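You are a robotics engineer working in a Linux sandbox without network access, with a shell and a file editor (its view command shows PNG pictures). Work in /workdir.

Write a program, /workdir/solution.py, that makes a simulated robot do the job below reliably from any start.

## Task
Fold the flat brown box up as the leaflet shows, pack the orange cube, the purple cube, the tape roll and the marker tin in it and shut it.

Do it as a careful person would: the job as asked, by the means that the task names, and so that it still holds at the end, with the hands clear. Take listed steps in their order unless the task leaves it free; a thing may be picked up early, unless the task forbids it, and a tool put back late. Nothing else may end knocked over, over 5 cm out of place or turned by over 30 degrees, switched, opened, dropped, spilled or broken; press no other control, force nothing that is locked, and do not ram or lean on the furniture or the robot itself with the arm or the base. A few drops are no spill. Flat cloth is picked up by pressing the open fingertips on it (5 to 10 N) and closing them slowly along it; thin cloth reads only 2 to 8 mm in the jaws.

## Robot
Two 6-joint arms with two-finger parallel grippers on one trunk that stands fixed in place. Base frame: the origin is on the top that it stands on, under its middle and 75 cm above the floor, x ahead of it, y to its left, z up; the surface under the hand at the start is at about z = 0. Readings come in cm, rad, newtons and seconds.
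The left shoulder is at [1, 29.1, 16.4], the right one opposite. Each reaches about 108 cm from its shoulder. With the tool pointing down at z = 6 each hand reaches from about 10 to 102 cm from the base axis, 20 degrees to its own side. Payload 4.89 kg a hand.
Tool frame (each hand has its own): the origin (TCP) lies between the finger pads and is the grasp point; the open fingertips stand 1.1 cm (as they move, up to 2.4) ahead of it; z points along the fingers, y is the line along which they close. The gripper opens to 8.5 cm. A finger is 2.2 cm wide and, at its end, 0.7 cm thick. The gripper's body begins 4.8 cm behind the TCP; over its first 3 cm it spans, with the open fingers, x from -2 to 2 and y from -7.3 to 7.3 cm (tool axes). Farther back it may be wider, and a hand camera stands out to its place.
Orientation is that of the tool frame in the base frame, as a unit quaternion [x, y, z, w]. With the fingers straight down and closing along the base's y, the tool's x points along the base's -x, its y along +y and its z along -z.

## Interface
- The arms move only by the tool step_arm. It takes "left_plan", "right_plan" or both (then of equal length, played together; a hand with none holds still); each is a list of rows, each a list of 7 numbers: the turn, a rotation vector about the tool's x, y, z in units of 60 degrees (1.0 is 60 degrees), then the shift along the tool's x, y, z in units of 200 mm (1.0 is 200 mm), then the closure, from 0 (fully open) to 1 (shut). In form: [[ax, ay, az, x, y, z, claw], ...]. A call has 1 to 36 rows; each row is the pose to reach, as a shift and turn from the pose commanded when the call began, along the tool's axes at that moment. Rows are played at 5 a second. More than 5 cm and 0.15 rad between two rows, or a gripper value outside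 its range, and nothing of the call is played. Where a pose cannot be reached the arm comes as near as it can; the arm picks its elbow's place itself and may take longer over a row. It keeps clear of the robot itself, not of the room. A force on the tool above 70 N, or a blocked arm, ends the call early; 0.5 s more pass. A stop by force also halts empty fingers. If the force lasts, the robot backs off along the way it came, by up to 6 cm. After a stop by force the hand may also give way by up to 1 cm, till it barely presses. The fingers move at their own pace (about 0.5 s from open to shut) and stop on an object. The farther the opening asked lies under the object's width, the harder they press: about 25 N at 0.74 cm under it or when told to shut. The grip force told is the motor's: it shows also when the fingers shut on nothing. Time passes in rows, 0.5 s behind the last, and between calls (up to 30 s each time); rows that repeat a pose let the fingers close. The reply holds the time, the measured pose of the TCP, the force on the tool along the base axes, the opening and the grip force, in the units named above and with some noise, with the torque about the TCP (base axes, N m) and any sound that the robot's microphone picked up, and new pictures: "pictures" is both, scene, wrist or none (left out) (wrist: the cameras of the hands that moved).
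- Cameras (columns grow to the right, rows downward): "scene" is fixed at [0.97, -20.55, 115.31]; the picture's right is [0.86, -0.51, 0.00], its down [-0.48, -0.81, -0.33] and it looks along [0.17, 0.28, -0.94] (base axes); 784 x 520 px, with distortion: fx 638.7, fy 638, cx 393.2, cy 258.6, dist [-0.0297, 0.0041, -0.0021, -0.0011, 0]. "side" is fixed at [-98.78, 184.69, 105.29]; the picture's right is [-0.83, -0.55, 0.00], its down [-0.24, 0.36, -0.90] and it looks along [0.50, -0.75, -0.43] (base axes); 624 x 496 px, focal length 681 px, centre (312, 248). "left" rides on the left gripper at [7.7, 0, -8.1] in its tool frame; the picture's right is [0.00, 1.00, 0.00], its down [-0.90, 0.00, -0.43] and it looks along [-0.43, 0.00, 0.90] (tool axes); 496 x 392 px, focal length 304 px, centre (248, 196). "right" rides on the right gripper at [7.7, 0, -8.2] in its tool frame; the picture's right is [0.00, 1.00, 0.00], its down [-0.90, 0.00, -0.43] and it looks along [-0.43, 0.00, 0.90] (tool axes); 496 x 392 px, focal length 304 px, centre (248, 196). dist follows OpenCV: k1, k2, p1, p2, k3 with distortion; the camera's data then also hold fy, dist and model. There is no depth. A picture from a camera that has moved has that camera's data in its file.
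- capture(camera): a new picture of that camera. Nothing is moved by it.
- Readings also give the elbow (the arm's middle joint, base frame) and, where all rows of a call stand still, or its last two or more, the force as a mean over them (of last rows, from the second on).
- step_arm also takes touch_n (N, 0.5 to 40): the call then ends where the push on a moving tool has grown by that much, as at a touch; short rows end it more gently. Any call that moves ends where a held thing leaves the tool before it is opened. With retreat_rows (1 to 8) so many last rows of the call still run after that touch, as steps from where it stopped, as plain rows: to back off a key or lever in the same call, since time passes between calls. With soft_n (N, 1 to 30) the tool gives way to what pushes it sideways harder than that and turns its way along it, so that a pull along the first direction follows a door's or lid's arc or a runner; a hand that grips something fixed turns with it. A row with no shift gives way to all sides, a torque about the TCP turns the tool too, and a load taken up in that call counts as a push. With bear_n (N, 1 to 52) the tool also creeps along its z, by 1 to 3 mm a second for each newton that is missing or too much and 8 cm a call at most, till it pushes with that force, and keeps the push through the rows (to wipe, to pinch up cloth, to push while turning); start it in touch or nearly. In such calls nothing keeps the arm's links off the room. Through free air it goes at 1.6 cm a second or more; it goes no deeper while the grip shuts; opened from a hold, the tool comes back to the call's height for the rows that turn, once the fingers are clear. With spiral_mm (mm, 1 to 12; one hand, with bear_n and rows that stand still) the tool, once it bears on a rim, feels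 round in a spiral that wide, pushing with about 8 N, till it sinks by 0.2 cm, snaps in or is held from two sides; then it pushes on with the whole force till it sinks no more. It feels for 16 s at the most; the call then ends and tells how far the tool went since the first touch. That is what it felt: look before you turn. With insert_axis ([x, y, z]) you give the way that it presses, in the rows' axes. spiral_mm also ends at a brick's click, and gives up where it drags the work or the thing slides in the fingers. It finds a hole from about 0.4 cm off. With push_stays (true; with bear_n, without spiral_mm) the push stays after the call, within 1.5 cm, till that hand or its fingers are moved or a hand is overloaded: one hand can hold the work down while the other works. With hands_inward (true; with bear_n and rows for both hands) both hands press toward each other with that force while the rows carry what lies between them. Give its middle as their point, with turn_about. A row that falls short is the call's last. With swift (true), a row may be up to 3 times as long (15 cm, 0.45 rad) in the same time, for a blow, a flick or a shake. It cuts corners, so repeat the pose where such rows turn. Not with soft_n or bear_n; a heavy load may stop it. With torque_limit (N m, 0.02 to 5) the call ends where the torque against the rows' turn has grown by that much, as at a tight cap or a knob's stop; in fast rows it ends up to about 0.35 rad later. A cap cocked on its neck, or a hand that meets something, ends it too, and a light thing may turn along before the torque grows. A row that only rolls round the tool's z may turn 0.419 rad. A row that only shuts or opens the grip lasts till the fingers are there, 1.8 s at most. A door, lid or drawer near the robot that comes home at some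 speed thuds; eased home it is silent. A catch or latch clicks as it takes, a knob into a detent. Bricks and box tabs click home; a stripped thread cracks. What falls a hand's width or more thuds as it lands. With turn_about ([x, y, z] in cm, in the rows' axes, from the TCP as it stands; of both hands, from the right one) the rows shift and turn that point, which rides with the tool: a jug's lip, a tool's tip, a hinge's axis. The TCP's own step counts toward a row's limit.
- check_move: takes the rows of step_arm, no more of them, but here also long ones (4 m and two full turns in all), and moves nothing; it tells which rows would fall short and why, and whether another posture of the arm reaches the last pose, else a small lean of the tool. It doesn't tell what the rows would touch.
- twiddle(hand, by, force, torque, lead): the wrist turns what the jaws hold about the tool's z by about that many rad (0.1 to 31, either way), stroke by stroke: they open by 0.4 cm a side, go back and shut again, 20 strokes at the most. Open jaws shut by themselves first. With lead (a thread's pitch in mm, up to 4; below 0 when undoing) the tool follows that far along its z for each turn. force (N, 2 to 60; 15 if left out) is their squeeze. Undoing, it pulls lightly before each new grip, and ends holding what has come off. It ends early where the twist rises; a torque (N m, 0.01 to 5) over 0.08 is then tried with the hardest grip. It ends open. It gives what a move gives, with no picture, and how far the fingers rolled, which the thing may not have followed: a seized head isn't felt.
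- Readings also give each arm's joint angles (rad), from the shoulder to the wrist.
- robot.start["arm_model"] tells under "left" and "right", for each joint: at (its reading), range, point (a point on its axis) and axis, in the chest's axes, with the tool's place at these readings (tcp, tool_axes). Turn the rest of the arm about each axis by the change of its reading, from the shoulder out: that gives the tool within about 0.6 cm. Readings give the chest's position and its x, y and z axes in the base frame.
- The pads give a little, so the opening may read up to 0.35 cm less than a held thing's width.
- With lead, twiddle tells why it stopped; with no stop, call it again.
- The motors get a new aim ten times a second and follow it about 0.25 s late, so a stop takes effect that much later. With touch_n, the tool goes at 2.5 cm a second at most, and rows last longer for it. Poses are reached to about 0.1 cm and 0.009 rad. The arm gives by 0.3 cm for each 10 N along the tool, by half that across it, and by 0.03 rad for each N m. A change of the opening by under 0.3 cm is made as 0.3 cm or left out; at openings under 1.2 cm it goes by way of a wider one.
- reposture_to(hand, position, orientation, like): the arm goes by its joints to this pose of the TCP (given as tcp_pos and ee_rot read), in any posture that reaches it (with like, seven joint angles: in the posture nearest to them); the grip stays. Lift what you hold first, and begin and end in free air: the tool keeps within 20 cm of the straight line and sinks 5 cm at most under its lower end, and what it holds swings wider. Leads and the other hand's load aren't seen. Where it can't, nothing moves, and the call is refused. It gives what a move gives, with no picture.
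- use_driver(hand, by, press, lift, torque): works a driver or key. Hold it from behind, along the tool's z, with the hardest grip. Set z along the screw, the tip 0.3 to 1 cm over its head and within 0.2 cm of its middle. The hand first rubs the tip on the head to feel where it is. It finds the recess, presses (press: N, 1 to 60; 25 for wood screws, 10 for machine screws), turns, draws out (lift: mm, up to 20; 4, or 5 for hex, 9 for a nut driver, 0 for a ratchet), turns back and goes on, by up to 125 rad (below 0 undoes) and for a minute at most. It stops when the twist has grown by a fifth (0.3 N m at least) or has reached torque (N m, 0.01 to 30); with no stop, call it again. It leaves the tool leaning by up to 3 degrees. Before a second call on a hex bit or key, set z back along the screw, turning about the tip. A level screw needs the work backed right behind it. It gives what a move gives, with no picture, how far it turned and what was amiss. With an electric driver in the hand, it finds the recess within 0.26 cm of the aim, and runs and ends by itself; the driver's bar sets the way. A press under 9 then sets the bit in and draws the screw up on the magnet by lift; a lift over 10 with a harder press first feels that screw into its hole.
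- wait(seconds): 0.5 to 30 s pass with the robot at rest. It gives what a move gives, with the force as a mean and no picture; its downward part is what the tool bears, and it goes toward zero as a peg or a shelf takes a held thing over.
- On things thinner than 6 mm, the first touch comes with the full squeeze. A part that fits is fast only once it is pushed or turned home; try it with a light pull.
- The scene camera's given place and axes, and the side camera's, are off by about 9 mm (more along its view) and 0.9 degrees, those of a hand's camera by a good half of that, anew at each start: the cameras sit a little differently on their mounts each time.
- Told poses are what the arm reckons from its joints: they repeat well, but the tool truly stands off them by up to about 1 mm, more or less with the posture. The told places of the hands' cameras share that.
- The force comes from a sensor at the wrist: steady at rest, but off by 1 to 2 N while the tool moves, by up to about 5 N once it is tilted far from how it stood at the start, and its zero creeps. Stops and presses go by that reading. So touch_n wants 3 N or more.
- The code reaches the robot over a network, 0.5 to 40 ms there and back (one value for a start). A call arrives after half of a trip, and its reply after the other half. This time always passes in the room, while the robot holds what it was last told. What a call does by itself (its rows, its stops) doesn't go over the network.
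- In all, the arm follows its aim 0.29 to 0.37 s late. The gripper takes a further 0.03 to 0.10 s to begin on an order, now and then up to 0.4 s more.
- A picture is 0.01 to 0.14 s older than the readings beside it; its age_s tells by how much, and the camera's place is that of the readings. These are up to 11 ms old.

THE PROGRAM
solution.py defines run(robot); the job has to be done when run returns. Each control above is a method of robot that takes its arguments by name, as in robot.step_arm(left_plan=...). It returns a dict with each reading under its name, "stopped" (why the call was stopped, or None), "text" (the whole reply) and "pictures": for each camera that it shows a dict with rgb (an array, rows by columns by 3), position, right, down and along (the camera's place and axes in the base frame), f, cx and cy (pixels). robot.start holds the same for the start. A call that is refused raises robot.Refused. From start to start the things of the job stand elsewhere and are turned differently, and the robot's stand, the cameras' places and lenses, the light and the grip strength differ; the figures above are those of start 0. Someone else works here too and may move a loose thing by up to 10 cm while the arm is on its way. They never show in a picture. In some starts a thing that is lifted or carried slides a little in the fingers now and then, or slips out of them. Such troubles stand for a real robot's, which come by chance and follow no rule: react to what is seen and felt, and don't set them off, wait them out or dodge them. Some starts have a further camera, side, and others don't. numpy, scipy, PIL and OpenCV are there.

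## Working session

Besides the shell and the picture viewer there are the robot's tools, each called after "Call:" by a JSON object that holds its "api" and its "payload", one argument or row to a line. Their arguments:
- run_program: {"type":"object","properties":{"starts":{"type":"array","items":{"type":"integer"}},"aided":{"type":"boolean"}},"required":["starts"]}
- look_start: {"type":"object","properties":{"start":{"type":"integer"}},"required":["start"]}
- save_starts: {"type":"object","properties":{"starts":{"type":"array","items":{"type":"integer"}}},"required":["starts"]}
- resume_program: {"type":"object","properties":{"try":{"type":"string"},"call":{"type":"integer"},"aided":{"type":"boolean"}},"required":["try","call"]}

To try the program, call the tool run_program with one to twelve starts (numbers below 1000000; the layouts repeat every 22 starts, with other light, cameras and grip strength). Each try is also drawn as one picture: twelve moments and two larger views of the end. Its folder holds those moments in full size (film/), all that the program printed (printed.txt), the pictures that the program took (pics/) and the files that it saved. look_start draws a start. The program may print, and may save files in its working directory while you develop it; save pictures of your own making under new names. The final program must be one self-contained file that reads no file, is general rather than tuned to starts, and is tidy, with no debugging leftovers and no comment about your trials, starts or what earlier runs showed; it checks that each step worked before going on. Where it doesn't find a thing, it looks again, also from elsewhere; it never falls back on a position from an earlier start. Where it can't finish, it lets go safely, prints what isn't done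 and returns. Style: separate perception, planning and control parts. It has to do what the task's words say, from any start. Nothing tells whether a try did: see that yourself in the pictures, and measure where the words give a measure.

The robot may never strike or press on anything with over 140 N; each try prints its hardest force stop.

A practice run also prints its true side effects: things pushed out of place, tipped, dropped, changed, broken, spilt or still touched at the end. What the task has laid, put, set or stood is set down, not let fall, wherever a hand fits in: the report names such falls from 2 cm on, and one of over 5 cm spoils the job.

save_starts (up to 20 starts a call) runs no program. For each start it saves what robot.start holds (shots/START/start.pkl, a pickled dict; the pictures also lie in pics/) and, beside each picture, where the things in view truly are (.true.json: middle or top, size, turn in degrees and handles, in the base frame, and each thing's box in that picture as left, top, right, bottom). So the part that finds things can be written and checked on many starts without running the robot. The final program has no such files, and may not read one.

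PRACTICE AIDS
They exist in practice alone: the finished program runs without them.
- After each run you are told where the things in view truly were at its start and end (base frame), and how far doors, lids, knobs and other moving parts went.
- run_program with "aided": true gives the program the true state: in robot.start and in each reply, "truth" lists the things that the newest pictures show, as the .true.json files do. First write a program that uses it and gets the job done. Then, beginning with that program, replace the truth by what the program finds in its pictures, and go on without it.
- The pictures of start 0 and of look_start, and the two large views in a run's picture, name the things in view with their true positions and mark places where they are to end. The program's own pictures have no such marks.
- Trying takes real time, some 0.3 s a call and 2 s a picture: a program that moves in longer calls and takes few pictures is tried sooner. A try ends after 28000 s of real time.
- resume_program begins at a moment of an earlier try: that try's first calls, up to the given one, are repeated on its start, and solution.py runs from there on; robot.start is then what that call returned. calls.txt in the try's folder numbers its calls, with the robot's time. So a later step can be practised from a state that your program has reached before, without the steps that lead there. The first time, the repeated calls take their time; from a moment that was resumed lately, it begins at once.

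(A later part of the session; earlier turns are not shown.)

```bash
cd /workdir && cat src/20_perception.py src/30_motion.py
```

```text
# ======================================================================================
# Perception: pictures
# ======================================================================================
POST_BALLS = np.concatenate([np.linspace([*a, radius], [*b, radius], 2 + int(np.linalg.norm(np.subtract(b, a)) / 2.5))
                             for a, b, radius in POST])


def hidden_by(eye, points, balls, radii):
    """Which points lie behind some ball as seen from each eye."""
    rays, offsets = points - eye[..., None, :], balls - eye[..., None, :]
    lengths = np.linalg.norm(rays, axis=-1)[..., None]
    along = rays @ np.swapaxes(offsets, -1, -2) / lengths
    aside = (offsets ** 2).sum(-1)[..., None, :] - along ** 2
    return ((aside < radii ** 2) & (along > 2.5) & (along < lengths)).any(-1)


def grown(mask, pixels):
    """A mask grown, or shrunk, by so many pixels."""
    disc = cv2.getStructuringElement(cv2.MORPH_ELLIPSE, (2 * abs(pixels) + 1,) * 2)
    return (cv2.dilate if pixels > 0 else cv2.erode)(mask.astype(np.uint8), disc) > 0


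class Sight:
    """A picture from a hand's camera: its pose, its colours against the table's, and what the robot hides."""

    def __init__(self, hand, picture, mount, arm_balls, neutral=None):
        self.hand, rgb = hand, picture["rgb"]
        self.pose = pose(picture["position"], np.column_stack([picture[k] for k in ("right", "down", "along")])) @ mount
        self.f, self.centre = picture["f"], np.array([picture["cx"], picture["cy"]], np.float32)
        if picture.get("dist") is not None:
            lens = lambda fy: np.array([[self.f, 0, self.centre[0]], [0, fy, self.centre[1]], [0, 0, 1]])
            rgb = cv2.undistort(rgb, lens(picture["fy"]), np.array(picture["dist"], float), None, lens(self.f))
        self.hidden = self.robot_mask(rgb.shape[:2], arm_balls)
        red, green, blue = np.moveaxis(np.log(cv2.GaussianBlur(rgb.astype(np.float32), (0, 0), 0.8) + 4), -1, 0)
        light, tints = (red + green + blue) / 3, np.array([red - blue, green - (red + blue) / 2])
        white = np.percentile(light[~self.hidden], 85)
        self.neutral = np.median(tints[:, ~self.hidden & (light > white - 0.1)], 1) if neutral is None else neutral
        self.light, (self.warmth, self.greenness) = light - white, tints - self.neutral[:, None, None]

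    def robot_mask(self, shape, arm_balls):
        rows, columns = np.mgrid[1.5:shape[0]:4, 1.5:shape[1]:4]
        rays = np.stack([columns - self.centre[0], rows - self.centre[1], self.f + 0 * rows], -1).reshape(-1, 3)
        balls = np.concatenate([*arm_balls, POST_BALLS[:, :3]])
        radii = np.concatenate([RADII + 0.3 + 0.7 * ~GRIPPER] * len(arm_balls) + [POST_BALLS[:, 3] + 1.0])
        mask = hidden_by(self.pose[:3, 3], apply(self.pose, rays), balls, radii).reshape(rows.shape)
        return grown(cv2.resize(mask.astype(np.uint8), shape[::-1], interpolation=cv2.INTER_NEAREST), 4)

    def local(self, points):
        return (points - self.pose[:3, 3]) @ self.pose[:3, :3]

    def pixels(self, local):
        return local[..., :2] * (self.f / np.maximum(local[..., 2:], 0.5)) + self.centre

    def read(self, image, pixels):
        """The image's values at some pixels; zero beyond its border."""
        padded, at = np.pad(image, 1), np.clip(pixels + 1.5, 0, np.add(image.shape[::-1], 1)).astype(int)
        return padded[at[..., 1], at[..., 0]]

    def shadow(self, solids):
        """The mask that some convex solids cover, each given by points on its edges."""
        mask = np.zeros(self.hidden.shape, np.uint8)
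        for points in map(self.local, solids):
            points = points[points[:, 2] > 2]
            if len(points) > 2:
                cv2.fillConvexPoly(mask, cv2.convexHull((4 * self.pixels(points)).round().astype(np.int32)), 1, shift=2)
        return mask > 0

    def evidence(self, mask, unknown=False):
        """+1 where the mask holds, -1 where it does not, and 0 where that cannot be seen."""
        return (2 * mask.astype(np.float32) - 1) * ~(self.hidden | unknown)


# ======================================================================================
# Perception: finding things by their colours
# ======================================================================================
# A pattern is a set of points on and around a thing, each with a sign: whether its colour shows there.
# A perfect match counts 1; `least` is what a match must count.
Pattern = namedtuple("Pattern", "points signs colour least")


def ring(radii, z, count, square=False):
    """Points on an ellipse or a rectangle."""
    around = np.array([heading(deg)[:2] for deg in np.linspace(0, 360, count, endpoint=False)])
    around = np.clip(around * 1.5, -1, 1) if square else around
    return np.column_stack([around * radii, np.full(count, z)])


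def pattern(on, off, colour, least):
    on, off = np.concatenate(on), np.concatenate(off)
    return Pattern(np.concatenate([on, off]), np.repeat([1 / len(on), -1 / len(off)], [len(on), len(off)]) / 2, colour, least)


def leaflet_pattern():
    """The leaflet's four pictures in full brown."""
    board = np.array([-Y, LEAFLET_UP, LEAFLET_FACE])
    prints = [(-9.8, 4.7, 5.2, 3.3), (10.5, 4.5, 3.8, 3.7), (-15.1, 21.6, 4.0, 1.5), (15.6, 14.3, 4.0, 2.1)]
    rings = lambda wider: [(ring(np.add(half, wider), 0, 12) + [u, v, 0]) @ board for u, v, *half in prints]
    return pattern(rings(-1.0), rings(1.2), lambda sight: sight.warmth > 0.3, 0.5)


def cube_pattern(colour):
    return pattern([ring(1.55, 3.4, 24, True)], [ring(1.0, 3.4, 16, True), ring(2.2, 3.4, 8, True)], colour, 0.4)


PATTERNS = {
    "leaflet": leaflet_pattern(),
    "tray": pattern([ring(TRAY_SIZE / 2 - 1.2, 0.8, 36, True)], [ring(TRAY_SIZE / 2 + 1.5, 0.8, 36, True)],
                    lambda sight: (sight.warmth < -0.12) & (sight.light < -0.4), 0.6),
    "orange cube": cube_pattern(lambda sight: sight.warmth - 2 * sight.greenness > 0.8),
    "purple cube": cube_pattern(lambda sight: (sight.greenness < -0.17) & (sight.warmth < 0.1)),
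    "tape roll": pattern([ring(2.1, 1.9, 16), ring(1.8, 1.9, 16)], [ring(1.1, 1.9, 16), ring(3.0, 1.9, 16)],
                         lambda sight: sight.warmth < -0.6, 0.4),
    "marker tin": pattern([ring(2.1, 2.9, 16), ring(1.4, 2.9, 16)], [ring(2.9, 2.9, 16), ring(3.4, 2.9, 16)],
                          lambda sight: (sight.light > -0.5) & (np.abs(sight.warmth) < 0.17), 0.62),
}


def lattice_scores(sights, images, points, signs, frame, axes):
    """How well signed points agree with the sights' evidence in each pose of a lattice (x, y, yaw) about a frame."""
    offsets = np.stack(np.meshgrid(axes[0], axes[1], [0], indexing="ij"), -1).reshape(-1, 1, 3)
    scores = np.zeros((len(offsets), len(axes[2])))
    for (sight, image), (k, yaw) in product(zip(sights, images), enumerate(axes[2])):
        turned = sight.local(apply(frame, points @ turn(Z, yaw).T)).astype(np.float32)
        scores[:, k] += sight.read(image, sight.pixels(turned + (offsets @ sight.pose[:3, :3]).astype(np.float32))) @ signs
    return scores.reshape([len(axis) for axis in axes])


def best_poses(sights, images, points, signs, frame, spans, steps, count=1):
    """The poses at the highest peaks of those scores."""
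    axes = [step * np.arange(-(span // step), span // step + 1) for span, step in zip(spans, steps)]
    scores = lattice_scores(sights, images, points, signs, frame, axes)
    peaks = np.argwhere(scores == ndimage.maximum_filter(scores, 5))
    peaks = peaks[np.argsort(-scores[tuple(peaks.T)], kind="stable")[:count]]
    return [shifted(frame, [axes[0][i], axes[1][j], 0]) @ planar(0, 0, axes[2][k]) for i, j, k in peaks]


def find_pattern(sights, name, frame, spans, steps):
    """The pose of a thing near a frame, judged by the sights that show that place; None if it is not there."""
    points, signs, colour, least = PATTERNS[name]
    images, best = [sight.evidence(colour(sight)) for sight in sights], (None, least)
    soft = lambda cm: [cv2.GaussianBlur(image, (0, 0), cm * sight.f / sight.pose[2, 3]) for sight, image in zip(sights, images)]
    for rough in best_poses(sights, soft(steps[0] / 4), points, signs, frame, spans, steps, 3):
        fine = best_poses(sights, soft(steps[0] / 4), points, signs, rough, np.minimum(spans, steps), np.divide(steps, 5))[0]
        values = np.array([sight.read(image, sight.pixels(sight.local(apply(fine, points)))) for sight, image in zip(sights, images)])
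        seen = np.abs(values) @ np.abs(signs)
        match = (values @ signs)[seen > 0.6].sum() / max(seen[seen > 0.6].sum(), 0.8)
        best = max(best, (fine, match), key=lambda entry: entry[1])
    print('   pattern', name, round(best[1], 2))
    return best[0]


# ======================================================================================
# Perception: the box, by its outline against the table
# ======================================================================================
SLABS = {name: np.concatenate([edge_points(panel.outline, 3.0, z) for z in (0, CARD)]) for name, panel in PANELS.items()}
Outline = namedtuple("Outline", "sight evidence distance")
Fit = namedtuple("Fit", "box angles mounts agreement length overlap")


def lineage(name):
    return [name] + lineage(PANELS[name].parent) if name else []


def card_outline(sight, leaflet):
    """Where a sight shows card, and each pixel's signed distance from the card's edge."""
    card = grown(grown(sight.warmth > 0.17, 1), -1)
    unknown = sight.hidden | (sight.shadow([apply(leaflet, LEAFLET_SOLID)]) if leaflet is not None else False)
    card = card[tuple(ndimage.distance_transform_edt(unknown, return_distances=False, return_indices=True))]
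    depth = lambda mask: np.clip(cv2.distanceTransform(mask.astype(np.uint8), cv2.DIST_L2, 5) - 0.5, 0, 300)
    return Outline(sight, sight.evidence(card, unknown), cv2.GaussianBlur(depth(~card) - depth(card), (0, 0), 1.0))


def rim_misfits(outline, slabs):
    """Points on the model's outline in a sight: their places, their panels' numbers, the normals of the planes
    that graze them from the camera, how far they lie outside the card that is seen, and a pixel's size there."""
    sight, edges = outline.sight, [np.zeros((0, 7))]
    for number, corners in enumerate(map(sight.local, slabs)):
        corners = corners[corners[:, 2] > 2]
        if len(corners) > 2:
            hull = corners[cv2.convexHull(sight.pixels(corners).astype(np.float32), returnPoints=False)[:, 0]]
            edges.append(np.column_stack([hull, np.roll(hull, -1, 0) - hull, np.full(len(hull), number)]))
    starts, sides, panels = np.split(np.concatenate(edges), [3, 6], 1)
    planes, counts = np.cross(sides, starts), (np.linalg.norm(sides, axis=1) / 0.5).round().astype(int)
    planes /= np.linalg.norm(planes[:, :2], axis=1, keepdims=True) + 1e-9
    edge = np.repeat(np.arange(len(starts)), counts)
    points = starts[edge] + sides[edge] * ((np.arange(len(edge)) - (np.cumsum(counts) - counts)[edge] + 0.5) / counts[edge])[:, None]
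    kept = np.ones(len(edge), bool)
    for probes, depth in ((points, 0.03), (points + 0.5 * planes[edge] * [1, 1, 0], 0.0)):
        kept &= sight.read(outline.evidence, sight.pixels(probes)) != 0
        kept &= (np.maximum.reduceat(probes @ planes.T, np.unique(panels, return_index=True)[1], 1) > -depth).all(1)
    points, edge, scale = points[kept], edge[kept], points[kept, 2] / sight.f
    misfits = ndimage.map_coordinates(outline.distance, sight.pixels(points).T[::-1], order=1, mode="nearest") * scale
    return apply(sight.pose, points), panels[edge, 0].astype(int), planes[edge] @ sight.pose[:3, :3].T, misfits, scale


def fit_box(outlines, box, angles, spreads, sway=10.0, loose_mounts=False):
    """Fits the box's outline to what is seen. Its pose may change by about `sway`, the creases in `spreads` by
    about so many degrees, and the hand cameras' mounts if they are loose. The card's edge may seem a little off."""
    names, told = list(spreads), [outline.sight.pose for outline in outlines]
    carried = np.array([[name in lineage(panel) for name in names] for panel in PANELS], float)
    priors = np.array([sway, sway, 3 * sway, 0.7, *spreads.values()] + [0.5 if loose_mounts else 1e-6] * 12)
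    x, rad = np.zeros(len(priors)), np.pi / 180
    for reach in (3.0, 3.0, 2.0, 1.5, 1.0, 0.7, 0.5, 0.4, 0.3, 0.25, 0.2, 0.2, 0.2):
        placed = shifted(box, [*x[:2], 0]) @ planar(0, 0, x[2])
        bent = {**angles, **{name: angles[name] + change for name, change in zip(names, x[4:])}}
        mounts = {hand: pose(m[:3], Rotation.from_rotvec(rad * m[3:]).as_matrix()) for hand, m in zip(HANDS, x[-12:].reshape(2, 6))}
        frames = {name: placed @ panel_frame(name, bent) for name in PANELS}
        slabs, rows, misfits = [apply(frames[name], SLABS[name]) for name in PANELS], [], []
        for outline, start in zip(outlines, told):
            eye = outline.sight.pose = start @ mounts[outline.sight.hand]
            points, panels, normals, misfit, scale = rim_misfits(outline, slabs)
            about = lambda point: rad * np.cross(points - point, normals)
            creases = [about(apply(frames[name], PANELS[name].point)) @ frames[name][:3, :3] @ PANELS[name].axis for name in names]
            camera = -np.column_stack([normals @ eye[:3, :3], about(eye[:3, 3]) @ eye[:3, :3]])
            rows.append(np.column_stack([normals[:, :2], about(placed[:3, 3])[:, 2], scale,
                                         np.reshape(creases, (len(names), len(points))).T * carried[panels],
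                                         *(camera * (outline.sight.hand == hand) for hand in HANDS)]))
            misfits.append(misfit + scale * x[3])
        rows, misfits = np.concatenate(rows), np.concatenate(misfits)
        weighted = rows.T / (1 + (misfits / reach) ** 2) ** 2 / max(0.3, reach) ** 2
        x -= np.linalg.solve(weighted @ rows + np.diag(priors ** -2), weighted @ misfits + x / priors ** 2)
    overlap = sum(outline.evidence[outline.sight.shadow(slabs)].sum() for outline in outlines)
    for outline, start in zip(outlines, told):
        outline.sight.pose = start
    card = sum((outline.evidence > 0).sum() for outline in outlines)
    return Fit(placed, bent, mounts, (np.abs(misfits) < 0.35).sum() / max(len(misfits), 1), len(misfits) / 2, overlap / max(card, 1))


def box_candidates(outlines, angles, frame, spans, count):
    """Poses near a frame in which the box would cover much of the card that is seen."""
    points = np.concatenate([apply(panel_frame(name, angles), edge_points(middle + share * (panel.outline - middle), 5.0, CARD))
                             for name, panel in PANELS.items() for middle in [panel.outline.mean(0)]
                             for share in ((0.85, 0.4) if name in ("floor", "lid") else (0.6,))])
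    return best_poses([outline.sight for outline in outlines], [outline.evidence for outline in outlines],
                      points, np.ones(len(points)), frame, spans, (2, 2, 8), count)


# ======================================================================================
# Perception: whatever else stands on the table
# ======================================================================================
class Clutter:
    """A map of the table's taken cells. What stands on them counts as `height` tall."""
    XS, YS = np.arange(-20.0, 100), np.arange(-110.0, 110)

    def __init__(self, taken, height):
        self.height, self.distances = height, np.minimum(ndimage.distance_transform_edt(~taken), 99.0) - 0.5

    def distance(self, points):
        cells = np.moveaxis(points[..., :2] - [self.XS[0], self.YS[0]], -1, 0).reshape(2, -1)
        aside = ndimage.map_coordinates(self.distances, cells, order=1, mode="nearest").reshape(points.shape[:-1])
        above = points[..., 2] - self.height
        return np.where(above > 0, np.hypot(np.maximum(aside, 0), above), aside)


GROUND = np.stack(np.meshgrid(Clutter.XS, Clutter.YS, [0.0], indexing="ij"), -1)[:, :, 0]


def find_clutter(sights, known):
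    """Maps the places that sharp edges enclose in most sights of them. `known` are solids that explain theirs."""
    taken, seen = np.zeros((2, *GROUND.shape[:2]))
    for sight in sights:
        light = cv2.GaussianBlur(np.maximum(sight.light, -1.5), (0, 0), 1.2)
        unknown = sight.hidden | grown(sight.shadow(known), 9)
        tape = grown((sight.warmth < -0.6) & (sight.light > -1.2), 7)
        things = ((np.hypot(*np.gradient(light)) > 0.035) | (light < -1.3)) & ~unknown & ~tape
        things = ndimage.binary_fill_holes(grown(things, 5))
        local = sight.local(GROUND)
        weight = sight.read(~unknown, sight.pixels(local)) * (sight.pose[2, 3] / np.linalg.norm(local, axis=-1)) ** 4
        taken, seen = taken + weight * sight.read(things, sight.pixels(local)), seen + weight
    clear_of_robot = (GROUND[..., 0] > TABLE_REAR + 3) & (rod_distance(GROUND, footprints(9.0)) > 4.5)
    return Clutter((taken > 0.6 * seen) & (seen > 0.05) & clear_of_robot, 9.0)


# ======================================================================================
# Planning: free space
# ======================================================================================
@dataclass
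class Scene:
    """What is known of the things on the table."""
    box: np.ndarray = None
    angles: dict = field(default_factory=lambda: dict.fromkeys(PANELS, 0.0))
    leaflet: np.ndarray = None
    tray: np.ndarray = None
    clutter: Clutter = Clutter(GROUND[..., 0] > 32, 27.0)  # until the table has been seen
    goods: dict = field(default_factory=dict)  # poses of those outside the box
    packed: dict = field(default_factory=dict)  # poses of those inside, in the box's frame

    def forget(self, name):
        self.goods.pop(name, None)
        self.packed.pop(name, None)

    def furniture_distance(self, points):
        """Distance to all things but the box."""
        distance = np.minimum(self.clutter.distance(points), goods_distance(points, self.goods))
        if self.tray is not None:
            distance = np.minimum(distance, tray_distance(points, self.tray))
        return distance if self.leaflet is None else np.minimum(distance, leaflet_distance(points, self.leaflet))

    def box_distance(self, points):
        """Distance to the raised panels of the box."""
        blocks = raised_blocks(self.angles).values() if self.box is not None else ()
        return blocks_distance(points, [(self.box @ T, half) for T, half in blocks])


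def own_clearance(hand, q, balls):
    """How far an arm is from its joints' ends (1 cm for 0.015 rad), from itself, the other's foot and the post."""
    far, fore = GRIPPER | (PARTS == "wrist"), PARTS == "fore"
    room = np.minimum.reduce([
        np.minimum(q - JOINT_LOW, JOINT_HIGH - q).min(-1) / 0.015,
        ball_gaps(balls[..., far, :], RADII[far], balls[..., HEAVY, :], GUARD[HEAVY] + 0.8),
        ball_gaps(balls[..., GRIPPER, :], RADII[GRIPPER], balls[..., fore, :], RADII[fore] + 0.5),
        ball_gaps(balls[..., 6:, :], GUARD[6:], FEET[other(hand)], GUARD[:3]),
        (rod_distance(balls[..., 6:, :], POST) - RADII[6:]).min(-1) - 0.5])
    return np.nan_to_num(room, nan=-99.0)


def clearance(scene, hand, q, claw, neighbour=None):
    """The least room around an arm at joint angles q. `neighbour` holds the other arm's balls."""
    balls = balls_of(hand, q, claw)
    moving = balls[..., 3:, :]
    solid = np.minimum.reduce([scene.box_distance(moving), scene.furniture_distance(moving), moving[..., 2] - CARD])
    room = np.minimum(own_clearance(hand, q, balls), (solid - RADII[3:]).min(-1))
    if neighbour is not None:
        room = np.minimum(room, ball_gaps(balls, GUARD, neighbour, GUARD))
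    return np.nan_to_num(room, nan=-99.0)


def joint_line(a, b, step=0.04):
    return np.linspace(a, b, int(np.abs(b - a).max() / step) + 2)


def find_route(room_at, start, goal, tries=400):
    """Joint-space corners of a free way from start to goal (two trees that grow toward each other).
    The way keeps 2.5 cm of room, less only near ends that have less. Returns None if there is none."""
    rng = np.random.default_rng(0)
    ends = np.array([start, goal])
    end_room = np.minimum(room_at(ends) - 0.25, 2.5)

    def free_part(a, b):
        line = joint_line(a, b)
        from_ends = np.linalg.norm(line[:, None] - ends, axis=-1)
        needed = np.minimum((end_room + 2.5 * from_ends).min(1), 2.5)
        blocked = np.flatnonzero(room_at(line) < needed)
        return (line, True) if len(blocked) == 0 else (line[:blocked[0]], False)

    if free_part(start, goal)[1]:
        return [start, goal]
    trees = [[[start]], [[goal]]]
    for k in range(tries):
        target = blend_joints(start, goal, rng.uniform()) + rng.normal(0, 0.25 + 0.5 * k / tries, 6) * [1, 1, 1, 1, 0.6, 2]
        joined = []
        for tree in trees:
            branch = min(tree, key=lambda way: np.linalg.norm(way[-1] - target))
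            line, whole = free_part(branch[-1], target)
            if len(line) > 2:
                tree.append(branch + [line[-1] if whole else line[-2]])
                target = tree[-1][-1]
            joined.append(tree[-1] if len(line) > 2 and (whole or not joined) else None)
        if all(way is not None for way in joined):
            way = joined[0] + joined[1][-2::-1]
            way = way if way[0] is start else way[::-1]
            for _ in range(30):
                dense = np.concatenate([joint_line(a, b, 0.15)[:-1] for a, b in zip(way, way[1:])] + [[goal]])
                i, j = np.sort(rng.integers(len(dense), size=2))
                if j > i + 1 and free_part(dense[i], dense[j])[1]:
                    way = [*dense[:i + 1], *dense[j:]]
            return way
        trees.reverse()
    return None


def blend_joints(a, b, share):
    return a + share * (b - a)
```

```bash
cd /workdir && sed -n 1,290p src/40_strokes.py
```

```text
# ======================================================================================
# Planning: the strokes that fold the box, in the box's frame
# ======================================================================================
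# A role is one hand's share in a stroke: alternative rows of key poses, each with its room toward
# the box and its cost. A helper's `beside` names the worker's key poses that it has to keep clear of.
# A role that `presses` needs the table under its last pose.
Role = namedtuple("Role", "poses claw rooms costs beside presses", defaults=[False])
Variant = namedtuple("Variant", "offset work helps hands", defaults=[HANDS])
Stroke = namedtuple("Stroke", "name variants points tall")
Flap = namedtuple("Flap", "crease outward length offsets pins")  # pins: along the crease and behind it

SIGN = {"right": 1.0, "left": -1.0}
FLAPS = {"right side": Flap(9.4 * X, X, 5.0, (0, -5, 5), [(0, 16), (-5, 16), (5, 16)]),
         "left side": Flap(-9.4 * X, -X, 5.0, (0, -5, 5), [(0, 16), (-5, 16), (5, 16)]),
         "inner": Flap(-15.2 * Y, -Y, 5.15, (0,), [(0, 18.5), (0, 22)]),
         "flap": Flap(33.7 * Y, Y, 4.0, (0, -5, 5), [(0, 15), (-6, 15), (6, 15), (-6, 11), (6, 11)])}
PEAKS = {"side": 152, "ear": 145, "inner": 115, "flap": 112, "wing": 155}  # card springs back by about 0.4
HELD = {"back": 55, "lid": 26, "flap": 172}  # the creases while the box hangs by its lid
LET_GO = {"back": 43, "lid": 23, "flap": 104}
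LID_PANELS = ("lid", "flap", "right wing", "left wing")
WALL_CLAW = claw_for(3.4)
FINGER = 0.63  # from the tool's axis to the outer face of the shut fingers
RIM_Y, RIM_Z = -9.55, 5.3
FLOOR_PINS = [(0, -3, CARD), (0, -5.5, CARD), (-5, -4, CARD), (5, -4, CARD)]
SLOTS = np.array([(x, y, CARD) for y in (-3.6, 3.8) for x in (-3.8, 3.8)])
RIDING_WIDTH, LID_OVER = 6.4, 120
LID_GRIP = 14.8  # how far from its crease the fingertips hold the lid
# Taking the lid: its slope, the fingertip's depth under its edge, the wrist's lean, and the fingers' opening.
SQUEEZING = [(LID_OVER, 0.8, 25, 3.0), (108, 0.8, 12, 3.0), (98, 1.0, 0, 3.0), (92, 1.5, 0, 2.8), (90, 2.1, 0, 2.4),
             (90, 2.9, 0, 1.6), (90, 18.7 - LID_GRIP, 0, 1.1), (89.7, 18.7 - LID_GRIP, 0, 1.0)]


def orientations(facings, leans=(), towards=(), cost=1.0):
    """Orientations with their costs."""
    tilts = [(0, 0)] + list(product(leans, towards))
    return [(upright(facing, lean, toward), cost * lean / 20) for lean, toward in tilts for facing in facings]


PIN_TURNS = orientations(range(0, 360, 45), (12, 24), range(0, 360, 45), 0.5)


def make_role(rows, claw=1.0, beside=None, shapes=(), touching=()):
    """A role from pairs of key poses and cost. Those that would hit the box in one of `shapes` are left out."""
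    poses, costs = np.array([poses for poses, _ in rows]), np.array([cost for _, cost in rows])
    blocks = [block for angles in shapes for name, block in raised_blocks(angles).items() if name not in touching]
    rooms = (blocks_distance(gripper_balls(poses, claw), blocks) - RADII[GRIPPER]).min((-1, -2)) + 1.2
    return Role(poses[rooms > 0], claw, rooms[rooms > 0], costs[rooms > 0], beside)


def tips_at(points, R, claw=1.0):
    return [at_tip(point, R, claw) for point in points]


def pin_role(points, shapes, beside, touching=(), turns=PIN_TURNS):
    """Pressing on the box with the shut fingers."""
    rows = [(tips_at([np.add(p, 7 * Z), p], R), cost) for p in points for R, cost in turns]
    return make_role(rows, 1.0, beside, shapes, touching)._replace(presses=True)


def tall_blocks(shapes):
    return [(T, half) for angles in shapes for T, half in raised_blocks(angles).values() if T[2, 3] > 7.0]


def make_stroke(name, variants, shapes, sway=(np.eye(4),)):
    """`shapes` are the crease angles that the box goes through, `sway` the ways it may shift meanwhile."""
    points = np.concatenate([apply(T, box_points(angles)) for angles in shapes for T in sway])
    return Stroke(name, variants, points, tall_blocks(shapes))


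def flap_point(flap, offset, out, z):
    """The place `out` beyond a flap's crease and `offset` along it."""
    return flap.crease + np.cross(Z, flap.outward) * offset + flap.outward * out + Z * z


def pressing_point(flap, offset, deg):
    """Where the shut fingertips hold a flap folded by this angle."""
    reach, (cos, sin, _) = flap.length - 1.0, heading(deg)
    return flap_point(flap, offset, reach * cos + CARD / 2 * sin + FINGER, reach * sin + CARD / 2 * (1 - cos))


def flap_stroke(name, angles):
    """Lifts a flat flap by its edge and folds it over. The inner wall then draws the front wall up."""
    flap, peak = FLAPS[name], PEAKS[name.split()[-1]]
    along = np.degrees(np.arctan2(*flap.outward[1::-1])) + np.array([90, -90])
    shapes = [{**angles, name: deg} for deg in (0, 15, 60, 100, peak)]
    shapes += [{**angles, "front": deg} for deg in (15, 45, 90) if name == "inner"]
    variants = []
    for offset in flap.offsets:
        tips = [flap_point(flap, offset, flap.length + 1.5, z) for z in (8, 0)] + [pressing_point(flap, offset, peak)]
        tips += [flap_point(flap, offset, 3.0, flap.length + 4.0)] + [(0, -11, 13), (0, -9.9, 8)] * (name == "inner")
        work = make_role([(tips_at(tips, R), cost + abs(offset) / 20) for R, cost in orientations(along, (10,), along, 2)])
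        pins = [flap_point(flap, at, -back, CARD) for at, back in flap.pins if at == offset or name == "flap"]
        variants.append(Variant(offset, work, [pin_role(pins, shapes, range(len(tips)))]))
    return make_stroke(name, variants, shapes)


def ear_signs(name):
    return SIGN[name.split()[0]], 1.0 if "back" in name else -1.0


def ear_path(name, angles, R, count):
    """The fingertips' way round an ear's crease, from outside the side wall."""
    (sx, sy), radius, peak = ear_signs(name), 4.6, PEAKS["ear"]
    crease_x = 9.4 + 3.0 * heading(angles[PANELS[name].parent])[0]
    normal = heading(peak) * [sx, sy, 0]
    half = 1.1 * abs(normal @ R[:, 0]) + FINGER * abs(normal @ R[:, 1]) + CARD / 2 + 2.2 * max(normal @ R[:, 2], 0)
    sweep = np.radians(np.linspace(-35, peak - np.degrees(np.arcsin(half / radius)), count))
    return np.column_stack([sx * (crease_x - radius * np.sin(sweep)), sy * (9.55 + radius * np.cos(sweep)),
                            np.full(count, 2.0)])


def ear_stroke(name, angles):
    sx, sy = ear_signs(name)
    shapes = [{**angles, name: deg} for deg in (0, 45, 90)]
    rows = []
    for R, cost in orientations(range(0, 360, 45), (9, 20), range(0, 360, 45), 2):
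        tips = ear_path(name, angles, R, 3)
        rows.append((tips_at([tips[0] + 7 * Z, *tips, tips[1] + 6 * Z], R), cost))
    pins = [(x * sx, y * sy, CARD) for x, y in [(-5, 0), (0, -5), (5, -5), (-5, -5)]]
    return make_stroke(name, [Variant(0, make_role(rows), [pin_role(pins, shapes, range(5))])], shapes)


def roll_stroke(name, angles):
    """Rolls the inner wall over the ears and pinches it, while the other hand presses its tabs home."""
    shapes = [angles, {**angles, "front": 90, "inner": 30}]
    variants = []
    for x in (5, -5):
        tips = [(x, -19, 12), (x, -17, 7.5), (x, -6.8, 5.8), (x, RIM_Y, 2.0)]
        work = make_role([(tips_at(tips, R), cost) for R, cost in orientations((0, 180), (10,), (0, 180), 2)], 0.6)
        pin = pin_role([(-0.6 * x, 5, CARD), (-x, 3, CARD)], shapes, (0, 2, 3))
        press = pin_role([(-1.2 * x, RIM_Y, RIM_Z)], (), (3,), turns=orientations(range(0, 360, 45), (10,), (0, 180), 2))
        variants.append(Variant(x, work, [pin, press]))
    return make_stroke(name, variants, shapes)


def behind_lid(angles, deg, depth):
    """A point just behind the lid, `depth` under its far edge, with the lid pushed from rest to this slope.
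    A back wall that has been raised before takes its share of the turn."""
    back = angles["back"] + 0.45 * (deg - slope(angles)) * (angles["back"] > 20)
    below = np.interp(deg, [75, 90], [0, 1]) * (heading(deg)[0] * Y + (heading(deg)[1] - 1) * Z) + Z
    edge = apply(panel_frame("lid", {"back": back, "lid": deg - back}), [0, 33.7, CARD / 2])
    return edge + 0.2 * Y - depth * below


def slope(angles):
    """The lid's angle against the table."""
    return angles["back"] + angles["lid"]


def riding_pose(R, point, lean, width=RIDING_WIDTH):
    """The pose with the inner edge of the rear fingertip at a point and the wrist leaning back."""
    R, rear = turn(-X, lean) @ R, np.sign(R[1, 1])
    return at_tip(point + 0.35 * rear * R[:, 1], R, claw_for(width), rear)


def riding_way(angles):
    """The rear fingertip's places, and the leans, that swing the lid up and over."""
    start = slope(angles)
    degs, first = np.linspace(start, LID_OVER, int(abs(LID_OVER - start)) // 4 + 2), np.interp(start, [0, 8, 30], [0.1, 1.0, 1.8])
    depths = np.interp(degs, [max(start, 40), max(start + 20, 70), max(start + 21, 110)], [first, 1.2, 0.8])
    return np.array([behind_lid(angles, *both) for both in zip(degs, depths)]), np.interp(degs, [80, 120], [10, 25])


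def holding_pose(R, x, angles, lean):
    """The pose of a hand that took the upright lid with orientation R, `x` from its middle."""
    return at_tip(apply(panel_frame("lid", angles), [x, 15 + LID_GRIP, CARD]), turn(-X, lean) @ R)


def raising_pose(R, x, back):
    """The hand leans against the lid's crease, which would otherwise give in place of the back wall's."""
    angles = {"back": back, "lid": 90 - back + np.interp(back, [0, 50, 82], [0, 2, 4])}
    return holding_pose(R, x, angles, np.interp(back, [30, 82], [0, 20]))


def lid_stroke(name, angles):
    """Swings the lid up, takes hold of it and stands the back wall up by it."""
    shapes = [angles, {**angles, **HELD}] + [{**angles, "lid": deg - angles["back"]} for deg in (10, 45, 90, LID_OVER) if deg > slope(angles)]
    (points, leans), variants = riding_way(angles), []
    keys = [(points[0] + [0, 3, 8], leans[0]), (points[0] + [0, 3, 0.5], leans[0])]
    keys += [(points[i], leans[i]) for i in (len(points) // 2, -1)]
    helps = [pin_role(FLOOR_PINS, shapes, (0, 3, 4, 5, 6))]
    for x in (0, -2, 2):
        rows = [([riding_pose(R, point + x * X, lean) for point, lean in keys]
                 + [raising_pose(R, x, angles["back"]), raising_pose(R, x, 82), holding_pose(R, x, HELD, 13)], cost + abs(x) / 3)
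                for R, cost in orientations((0, 180), (10, 20), (0, 180), 0.6)]
        variants.append(Variant(x, make_role(rows, 0.5), helps))
    return make_stroke(name, variants, shapes)


FINGER_CORNERS = np.array([(x, side * y, z) for x in (-1.1, 1.1) for side in (-1, 1)
                           for y, z in ((FINGER, 0), (1.2, -0.7), (1.2, -1.6))])


def wing_point(sign, R, grip, deg):
    """Where the shut fingertips hold a wing at an angle while the upright lid is held at `grip`.
    Their inner corner bears on it far from its crease, where the push twists the lid least."""
    along, normal = heading(-deg) * [sign, 1, 0], heading(90 - deg) * [sign, 1, 0]
    corners = FINGER_CORNERS @ R.T
    bearing = np.exp(-corners @ (normal + np.interp(deg, [30, 90], [0.5, 0]) * along) / 0.2)
    reach = np.interp(deg, [45, 80, 115, 140], [3.3, 2.5, 2.5, 3.0]) - bearing @ (corners @ along) / bearing.sum()
    return [8.85 * sign, grip[1] + 0.15, grip[2] + 0.3] + reach * along + (CARD / 2 - (corners @ normal).min()) * normal


def wing_stroke(name, angles, holder, hold):
    """Folds a wing while the other hand holds the lid in the pose `hold`. The box sways meanwhile."""
    sign, grip = SIGN[name.split()[0]], apply(hold, [0, 0, tip_ahead(1.0)])
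    turns = orientations(range(0, 360, 45), (15, 30, 45), [270 + sign * deg for deg in (0, 40, 80, 110)], 0.4)
    paths = [([wing_point(sign, R, grip, deg) for deg in (-25, 30, 90, PEAKS["wing"])], R, cost) for R, cost in turns]
    push = make_role([(tips_at([tips[0] + 6 * Z, *tips], R), cost) for tips, R, cost in paths], 1.0, (0,), [angles], (name,))
    sway = [hinge(grip, Z, deg) for deg in (-4, 4)]
    return make_stroke(name, [Variant(0, make_role([([hold], 0.0)]), [push], (holder,))], [angles, {**angles, **LET_GO}], sway)


def grasp_poses(name, places, facings, lean):
    """Poses above and at a good in these places. The wrist leans about the line on which the fingers close."""
    good, (cos, sin, _) = GOODS[name], heading(abs(lean))
    depth = (good.height / 2 - 0.35 - 1.1 * sin) / cos
    turns = [upright(facing, lean, facing) for facing in facings]
    poses = np.array([at_tip(place + good.height / 2 * Z + depth * R[:, 2], R, claw_for(good.width))
                      for place in places for R in turns])
    return np.stack([shifted(poses, 9 * Z), poses], 1)


def pack_stroke(scene, name):
    """Sets a good down in the box. A variant's offset is the pair of poses in which its hand takes the good up."""
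    good, lying, variants = GOODS[name], scene.goods[name], []
    around = replace(scene, box=None, goods={key: T for key, T in scene.goods.items() if key != name})
    slots = [slot for slot in SLOTS if goods_distance(slot, scene.packed) > good.radius + 0.5]
    for hand, lean in product(HANDS, (0, 12, -12, 22, -22)):
        picks = grasp_poses(name, [lying[:3, 3]], yaw_of(lying) + np.arange(0, 360, good.period), lean)
        rooms = arm_room(around, hand, picks, claw_for(good.width + 2.5))[0].min(1)
        if rooms.max() > 0 and slots:
            rows = [(keys, abs(lean) / 5 / good.height) for keys in grasp_poses(name, slots, range(0, 360, 15), lean)]
            role = make_role(rows, claw_for(good.width + 1.2), None, [scene.angles])
            beside = (goods_distance(gripper_balls(role.poses, role.claw), scene.packed) - RADII[GRIPPER]).min((1, 2))
            role = role._replace(rooms=np.minimum(np.minimum(role.rooms, beside + 0.8), rooms.max() + 0.5))
            variants.append(Variant(picks[rooms.argmax()], role, [], (hand,)))
    return make_stroke(name, variants, [scene.angles])


# The back wall's and the lid's angle, and how far from the lid's crease the fingers push. The back wall has to
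# stand before the wings come down over its ears, so for that stretch they push close to the crease.
SHUTTING = [(62, 33, 14), (62, 38, 14), (68, 36, 3.8), (91, 45, 3.8), (91, 65, 5.5), (90, 80, 13), (90, 91, 14)]


def shutting_point(R, x, back, lid, reach):
    """Where the shut fingertips touch the lid's outside, `reach` from its crease."""
    frame = panel_frame("lid", {"back": back, "lid": lid})
    sides = R[:, :2].T @ -frame[:3, 2]
    corner = R[:, :2] @ (np.tanh(8 * sides) * [1.1, FINGER])
    return apply(frame, [x, 15.0 + reach, 0]) + corner


def shut_stroke(name, angles):
    shapes = [angles] + [{**angles, "back": back, "lid": lid} for back, lid in ((62, 33), (90, 50), (90, 70), (90, 90))]
    variants = []
    for x in (-2, 2):
        rows = []
        for facing, (lean, toward) in product((90, 270), [(12, 90), (20, 45), (20, 135), (22, 90)]):
            R = upright(facing, lean, toward)
            tips = [(x, 30, 24), (x, 30, 15)] + [shutting_point(R, x, *SHUTTING[i]) for i in (0, 2, 3, 5, 6)]
            rows.append((tips_at(tips, R), (lean - 12) / 20 + 0.5 * (facing == 270)))
        fence = [(tips_at([(x, -13.0, 9), (x, -10.3 - (FINGER_CORNERS @ R[1]).max(), 2.5)], R), cost)
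                 for R, cost in orientations(range(0, 360, 45), (15, 28), (225, 270, 315), 0.3)]
        variants.append(Variant(x, make_role(rows), [make_role(fence, 1.0, range(7), shapes)]))
    return make_stroke(name, variants, shapes)


# ======================================================================================
# Planning: which hand does what
# ======================================================================================
Plan = namedtuple("Plan", "score room stroke hand offset work helps")
AMPLE = 3.0  # more room than this is no gain


def arm_room(scene, hand, poses, claw, tall=()):
    """The room around an arm in these poses, and its balls. `tall` are blocks that its links must miss."""
    q = joints_for(hand, poses)
    balls = balls_of(hand, q, claw)
    room = np.minimum.reduce([own_clearance(hand, q, balls),
                              (scene.furniture_distance(balls[..., 3:, :]) - RADII[3:]).min(-1),
                              (blocks_distance(balls[..., ~GRIPPER, :], tall) - RADII[~GRIPPER]).min(-1)])
    return np.nan_to_num(room, nan=-99.0), balls


def role_options(scene, role, hand, tall, bound):
    """The rows of a role that score over `bound` with the box where it lies: numbers, rooms, the arm's balls."""
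    poses = scene.box @ role.poses
    q = joints_for(hand, poses)
    with np.errstate(invalid="ignore"):
```

```bash
cd /workdir && sed -n 290,520p src/40_strokes.py
```

```text
    with np.errstate(invalid="ignore"):
        usable = np.abs(np.diff(q, axis=1)).max((1, 2), initial=0.0) < 2.5
    usable &= np.isfinite(q).all((1, 2)) & (np.minimum(role.rooms, AMPLE) - role.costs > bound)
    if role.presses:
        usable &= poses[:, -1, 0, 3] > TABLE_REAR
    rows, rooms = np.flatnonzero(usable), np.minimum(role.rooms, AMPLE)[usable]
    for key in np.roll(range(poses.shape[1]), -1):
        if len(rows):
            rooms = np.minimum(rooms, arm_room(scene, hand, poses[rows, key], role.claw, tall)[0])
            good = rooms - role.costs[rows] > bound
            rows, rooms = rows[good], rooms[good]
    order = np.argsort(role.costs[rows] - rooms, kind="stable")
    return rows[order], rooms[order], balls_of(hand, q[rows[order]], role.claw)


def plan_variant(scene, stroke, variant, hand, bound):
    tall, work, best = [(scene.box @ T, half) for T, half in stroke.tall], variant.work, None
    rows, rooms, balls = role_options(scene, work, hand, tall, bound)
    helpers = []
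    for role in variant.helps if len(rows) else ():
        helpers.append((role, *role_options(scene, role, other(hand), tall, bound)))
        if not len(helpers[-1][1]):
            return None
    for row, room, keys in list(zip(rows, rooms, balls))[:6]:
        cost, helps, leeway = work.costs[row], [], 0.0
        for role, help_rows, help_rooms, help_balls in helpers:
            if room - cost <= bound:
                break
            apart = np.min([ball_gaps(help_balls, GUARD, keys[key], GUARD).min(1) for key in role.beside], 0)
            both = np.minimum(apart, help_rooms)
            j = np.argmax(both - role.costs[help_rows] + 0.02 * np.minimum(apart, 8))
            room, leeway = min(room, both[j]), max(leeway, role.costs[help_rows[j]])
            helps.append(role.poses[help_rows[j]])
        if len(helps) == len(helpers) and room - cost - leeway > bound:
            best = Plan(room - cost - leeway, room, stroke, hand, variant.offset, work.poses[row], helps)
            bound = best.score
    return best


def plan_stroke(scene, stroke, bound=-3.0):
    """The best choice of hands and poses for a stroke with the box where it lies; None if none beats `bound`."""
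    best = None
    for variant in stroke.variants:
        for hand in variant.hands:
            best = plan_variant(scene, stroke, variant, hand, best.score if best else bound) or best
    return best


# ======================================================================================
# Planning: where the box has to lie, and how it gets there
# ======================================================================================
class Table:
    """The room around the box at every place of a lattice, and the cheapest ways there from where it lies.
    `holding` names a hand that has to come along, and its pose on the box."""
    XS, YS, YAWS = np.arange(6.0, 47), np.arange(-32.0, 35), np.arange(-100.0, 101, 5)
    CELL, RIM, LEVELS = 0.5, 45.0, (0.0, 2 * CARD, 6.0)

    def __init__(self, scene, holding=None):
        xs, ys = (np.arange(a[0] - self.RIM, a[-1] + self.RIM, self.CELL) for a in (self.XS, self.YS))
        ground = np.stack([*np.meshgrid(xs, ys, indexing="ij"), np.full((len(xs), len(ys)), 0.5)], -1)
        self.scene, self.holding, self.corner, self.points = scene, holding, ground[0, 0, :2], box_points(scene.angles)
        tray = [] if scene.tray is None else [(scene.tray, np.array([*TRAY_SIZE / 2, 9]))]
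        low = np.minimum(scene.furniture_distance(ground), blocks_distance(ground, tray)) - 0.5
        feet = rod_distance(ground, footprints(10.2 if self.points[:, 2].max() > 2 else 8.0))
        high = scene.furniture_distance(ground + self.LEVELS[2] * Z) - 0.5
        self.maps = np.array([low, np.minimum(low, feet), np.minimum(high, feet)], np.float32)

    def maps_for(self, points):
        """Pairs of distance map and points. High card passes over the tray. Flat card may lie under the robot's
        feet, as it does at the start, but the middle of the floor has to stay clear of them."""
        points = np.concatenate([points, ring(4.0, 1.0, 12)])
        levels = np.digitize(points[:, 2], self.LEVELS[1:])
        return [(distances, np.unique((points[levels == k, :2] / self.CELL).round(), axis=0) * self.CELL)
                for k, distances in enumerate(self.maps)]

    def holder_room(self, places):
        if self.holding is None:
            return np.full(len(places), 99.0)
        (hand, hold), tall = self.holding, tall_blocks([self.scene.angles])
        return np.concatenate([arm_room(self.scene, hand, part @ hold, 1.0, [(part @ T, half) for T, half in tall])[0] - 0.7
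                               for part in np.array_split(places, len(places) // 2000 + 1)])

    def room_at(self, places, points):
        rooms = []
        for distances, part in self.maps_for(points):
            cells = (apply_all(places, np.column_stack([part, 0 * part[:, 0]]))[..., :2] - self.corner) / self.CELL
            rooms.append(ndimage.map_coordinates(distances, np.moveaxis(cells, -1, 0), order=1, mode="nearest")
                         .min(-1, initial=99.0))
        return np.minimum.reduce([*rooms, self.holder_room(places)])

    def room_all_over(self, points):
        rooms = np.full((len(self.XS), len(self.YS), len(self.YAWS)), 99.0, np.float32)
        for (distances, part), (k, yaw) in product(self.maps_for(points), enumerate(self.YAWS)):
            room = rooms[..., k].copy()
            for i, j in ((part @ turn(Z, yaw)[:2, :2].T + self.RIM) / self.CELL).round().astype(int):
                np.minimum(room, distances[i::2, j::2][:len(self.XS), :len(self.YS)], out=room)
            rooms[..., k] = room
        return rooms

    def place(self, node):
        return planar(self.XS[node[0]], self.YS[node[1]], self.YAWS[node[2]])

    def explore(self):
        """Finds the effort of sliding the box to each place. Narrow passages count many times over."""
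        rooms, box = self.room_all_over(self.points), self.scene.box
        if self.holding is not None:
            rooms[rooms > -2] = np.minimum(rooms[rooms > -2], self.holder_room(np.array([*map(self.place, np.argwhere(rooms > -2))])))
        here = tuple(np.abs(axis - value).argmin() for axis, value in
                     zip((self.XS, self.YS, self.YAWS), (*box[:2, 3], yaw_of(box))))
        toll = np.where(rooms >= min(-0.7, rooms[here] - 0.4), 1 + np.maximum(2 - rooms, 0) ** 4, np.inf)
        number, links = np.arange(rooms.size).reshape(rooms.shape), []
        for step in list(product((1, 0, -1), repeat=3))[:13]:
            a, b = (tuple(slice(max(-s * way, 0), n - max(s * way, 0)) for s, n in zip(step, rooms.shape)) for way in (1, -1))
            length = np.linalg.norm(np.multiply(step, (1, 1, 1.3))) * (toll[a] + toll[b]) / 2
            free = np.isfinite(length)
            links.append((length[free], number[a][free], number[b][free]))
        lengths, starts, ends = map(np.concatenate, zip(*links))
        graph = sparse.csr_matrix((lengths, (starts, ends)), (rooms.size,) * 2)
        effort, self.before = dijkstra(graph, False, number[here], return_predecessors=True)
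        self.effort = effort.reshape(rooms.shape)

    def best_place(self, stroke, samples=150):
        """The reachable place where a stroke has most room for little effort: its node and the plan there."""
        rooms, rng = self.room_all_over(stroke.points), np.random.default_rng(0)
        penalty = 0.5 * np.maximum(2.0 - rooms, 0) + 0.01 * self.effort + 0.1 * np.maximum(12 - self.XS, 0)[:, None, None]
        penalty[rooms < 0.3] = np.inf
        nodes = np.argwhere(np.isfinite(penalty))
        nodes = nodes[rng.permutation(len(nodes))[:samples]]
        found, tried = [(-6.0, None, None)], set()

        def consider(node, bound):
            node = tuple(np.clip(node, 0, np.array(rooms.shape) - 1))
            if node not in tried and bound + penalty[node] < AMPLE:
                tried.add(node)
                plan = plan_stroke(replace(self.scene, box=self.place(node)), stroke, bound + penalty[node])
                if plan and plan.score - penalty[node] > found[-1][0]:
                    found.append((plan.score - penalty[node], node, plan))
                    found.sort(key=lambda entry: -entry[0])

        for node in sorted(map(tuple, nodes), key=lambda node: penalty[node]):
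            consider(node, found[0][0] - 0.7 * (found[0][0] < 1.0))
        for spread in np.linspace(3.0, 0.7, samples if len(found) > 1 else 0):
            node = found[rng.integers(min(len(found) - 1, int(spread + 0.5)))][1]
            consider(node + rng.normal(0, spread, 3).round().astype(int), found[0][0] + 0.05)
        return found[0]

    def best_of(self, strokes):
        """The best place for the first of some strokes that has a good one, or else for any."""
        best = (-9.0, None, None)
        for stroke in strokes:
            best = max(best, self.best_place(stroke), key=lambda entry: entry[0])
            if best[0] > 1.0:
                break
        if best[2] is None or best[2].room < 0.2:
            best = max([best, self.best_place(strokes[0], 700)], key=lambda entry: entry[0])
        if best[2] is None or best[2].room < 0:
            raise Failed(f"there is no place with room for the {strokes[0].name}")
        return best

    def way_to(self, node):
        """Places, about 1 cm apart, from where the box lies to a node, straight wherever that is no tighter."""
        numbers = [np.ravel_multi_index(node, self.effort.shape)]
        while self.before[numbers[-1]] >= 0:
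            numbers.append(self.before[numbers[-1]])
        stops = [self.scene.box] + [self.place(np.unravel_index(n, self.effort.shape)) for n in numbers[-2::-1] or numbers]
        rooms, way, i = np.minimum(self.room_at(np.array(stops), self.points), 2.0), [stops[0]], 0
        while i < len(stops) - 1:
            for j in range(len(stops) - 1, i, -1):
                distance, angle = gap(stops[i], stops[j])
                line = np.array([blend(stops[i], stops[j], s) for s in np.linspace(0, 1, int(distance + 15 * angle) + 2)])
                needed = np.interp(np.linspace(i, j, len(line)), range(len(rooms)), rooms) - 0.4
                if j == i + 1 or (self.room_at(line, self.points) >= needed).all():
                    way, i = way + list(line[1:]), j
                    break
        return np.array(way)


def sliding_role(angles):
    """The grips by which the box can be slid: a pinch on a standing wall, or open fingers on the flat blank."""
    walls = [((9.4 * s, y), 90) for side, s in SIGN.items() if angles[side + " side"] > 55 for y in (-4, 0, 4)]
    walls += [((x, RIM_Y), 0) for x in (-4, 0, 4) if angles["rim"] > 70]
    rows = [(tips_at([(*spot, 10), (*spot, 2.8)], R), cost) for spot, along in walls
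            for R, cost in orientations((along, along + 180), (12, 24), (along, along + 180))]
    if rows:
        return make_role(rows, WALL_CLAW, None, [angles], [name for name in PANELS if name not in LID_PANELS])
    return make_role([(tips_at([(x, y, 7), (x, y, CARD)], R, 0.0), np.hypot(x, y - 7) / 8) for x in (-4, 0, 4)
                      for y in (-3, 2, 7, 12, 17) for R, _ in orientations(range(0, 360, 45))], 0.0)


def plan_slide(scene, way):
    """The hand and grip that take the box farthest along a way: the hand, its key poses, and how many places."""
    role, tall, best = sliding_role(scene.angles), tall_blocks([scene.angles]), (-99.0, None, None, 0)
    for hand in HANDS:
        alive, rooms, last = np.arange(len(role.poses)), np.minimum(role.rooms, AMPLE), None
        for count, place in enumerate(way, 1):
            poses = place @ role.poses[alive]
            room = arm_room(scene, hand, poses, role.claw, [(place @ T, half) for T, half in tall])[0].min(1)
            roll = joints_for(hand, poses[:, 1])[:, 5]
            good = (room > 0.5) & (np.abs(roll - (roll if last is None else last)) < 1)
            alive, rooms, last = alive[good], np.minimum(rooms, room)[good], roll[good]
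            if not len(alive):
                break
            scores = 0.25 * count + 2.0 * (count == len(way)) + rooms - role.costs[alive]
            if count > 1 and scores.max() > best[0]:
                best = (scores.max(), hand, role.poses[alive[scores.argmax()]], count)
    return best[1:] + (role.claw,)


# ======================================================================================
# Planning: where to look from
# ======================================================================================
CAMERA = np.array([7.7, 0, -8.1])
SIGHT = unit([-0.26, 0, 0.97])  # the middle of what the fingers leave free of the picture


def plan_views(scene, hand, q, claw, neighbour, points, distances):
    """Poses from which a hand's camera sees the points, best first, each with its merit."""
    turns = np.array([upright(facing, lean, facing + toward) for facing in range(0, 360, 30)
                      for lean, toward in ((0, 0), (15, 0), (18, 90), (18, 180), (18, 270))])
    middle = (points.min(0) + points.max(0)) / 2
    poses = np.array([pose(middle - R @ (CAMERA + distance * SIGHT), R) for R in turns for distance in distances])
    goals = joints_for(hand, poses)
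    free = clearance(scene, hand, goals, claw, neighbour) > 2.0
    poses, goals = poses[free], goals[free]
    eyes = poses[:, :3, 3] + poses[:, :3, :3] @ CAMERA
    rays = (points - eyes[:, None]) @ poses[:, :3, :3] @ turn(Y, -25.5)
    seen = (np.abs(rays[..., 0]) < 0.6 * rays[..., 2]) & (np.abs(rays[..., 1]) < 0.77 * rays[..., 2])
    seen &= ~hidden_by(eyes, points, balls_of(hand, goals, claw), RADII) & ~hidden_by(eyes, points, neighbour, RADII)
    merit = seen.mean(1) - 0.05 * np.linalg.norm(goals - q, axis=1) - 0.004 * np.linalg.norm(eyes - middle, axis=1)
    return [(merit[i], hand, poses[i]) for i in np.argsort(-merit)]
```

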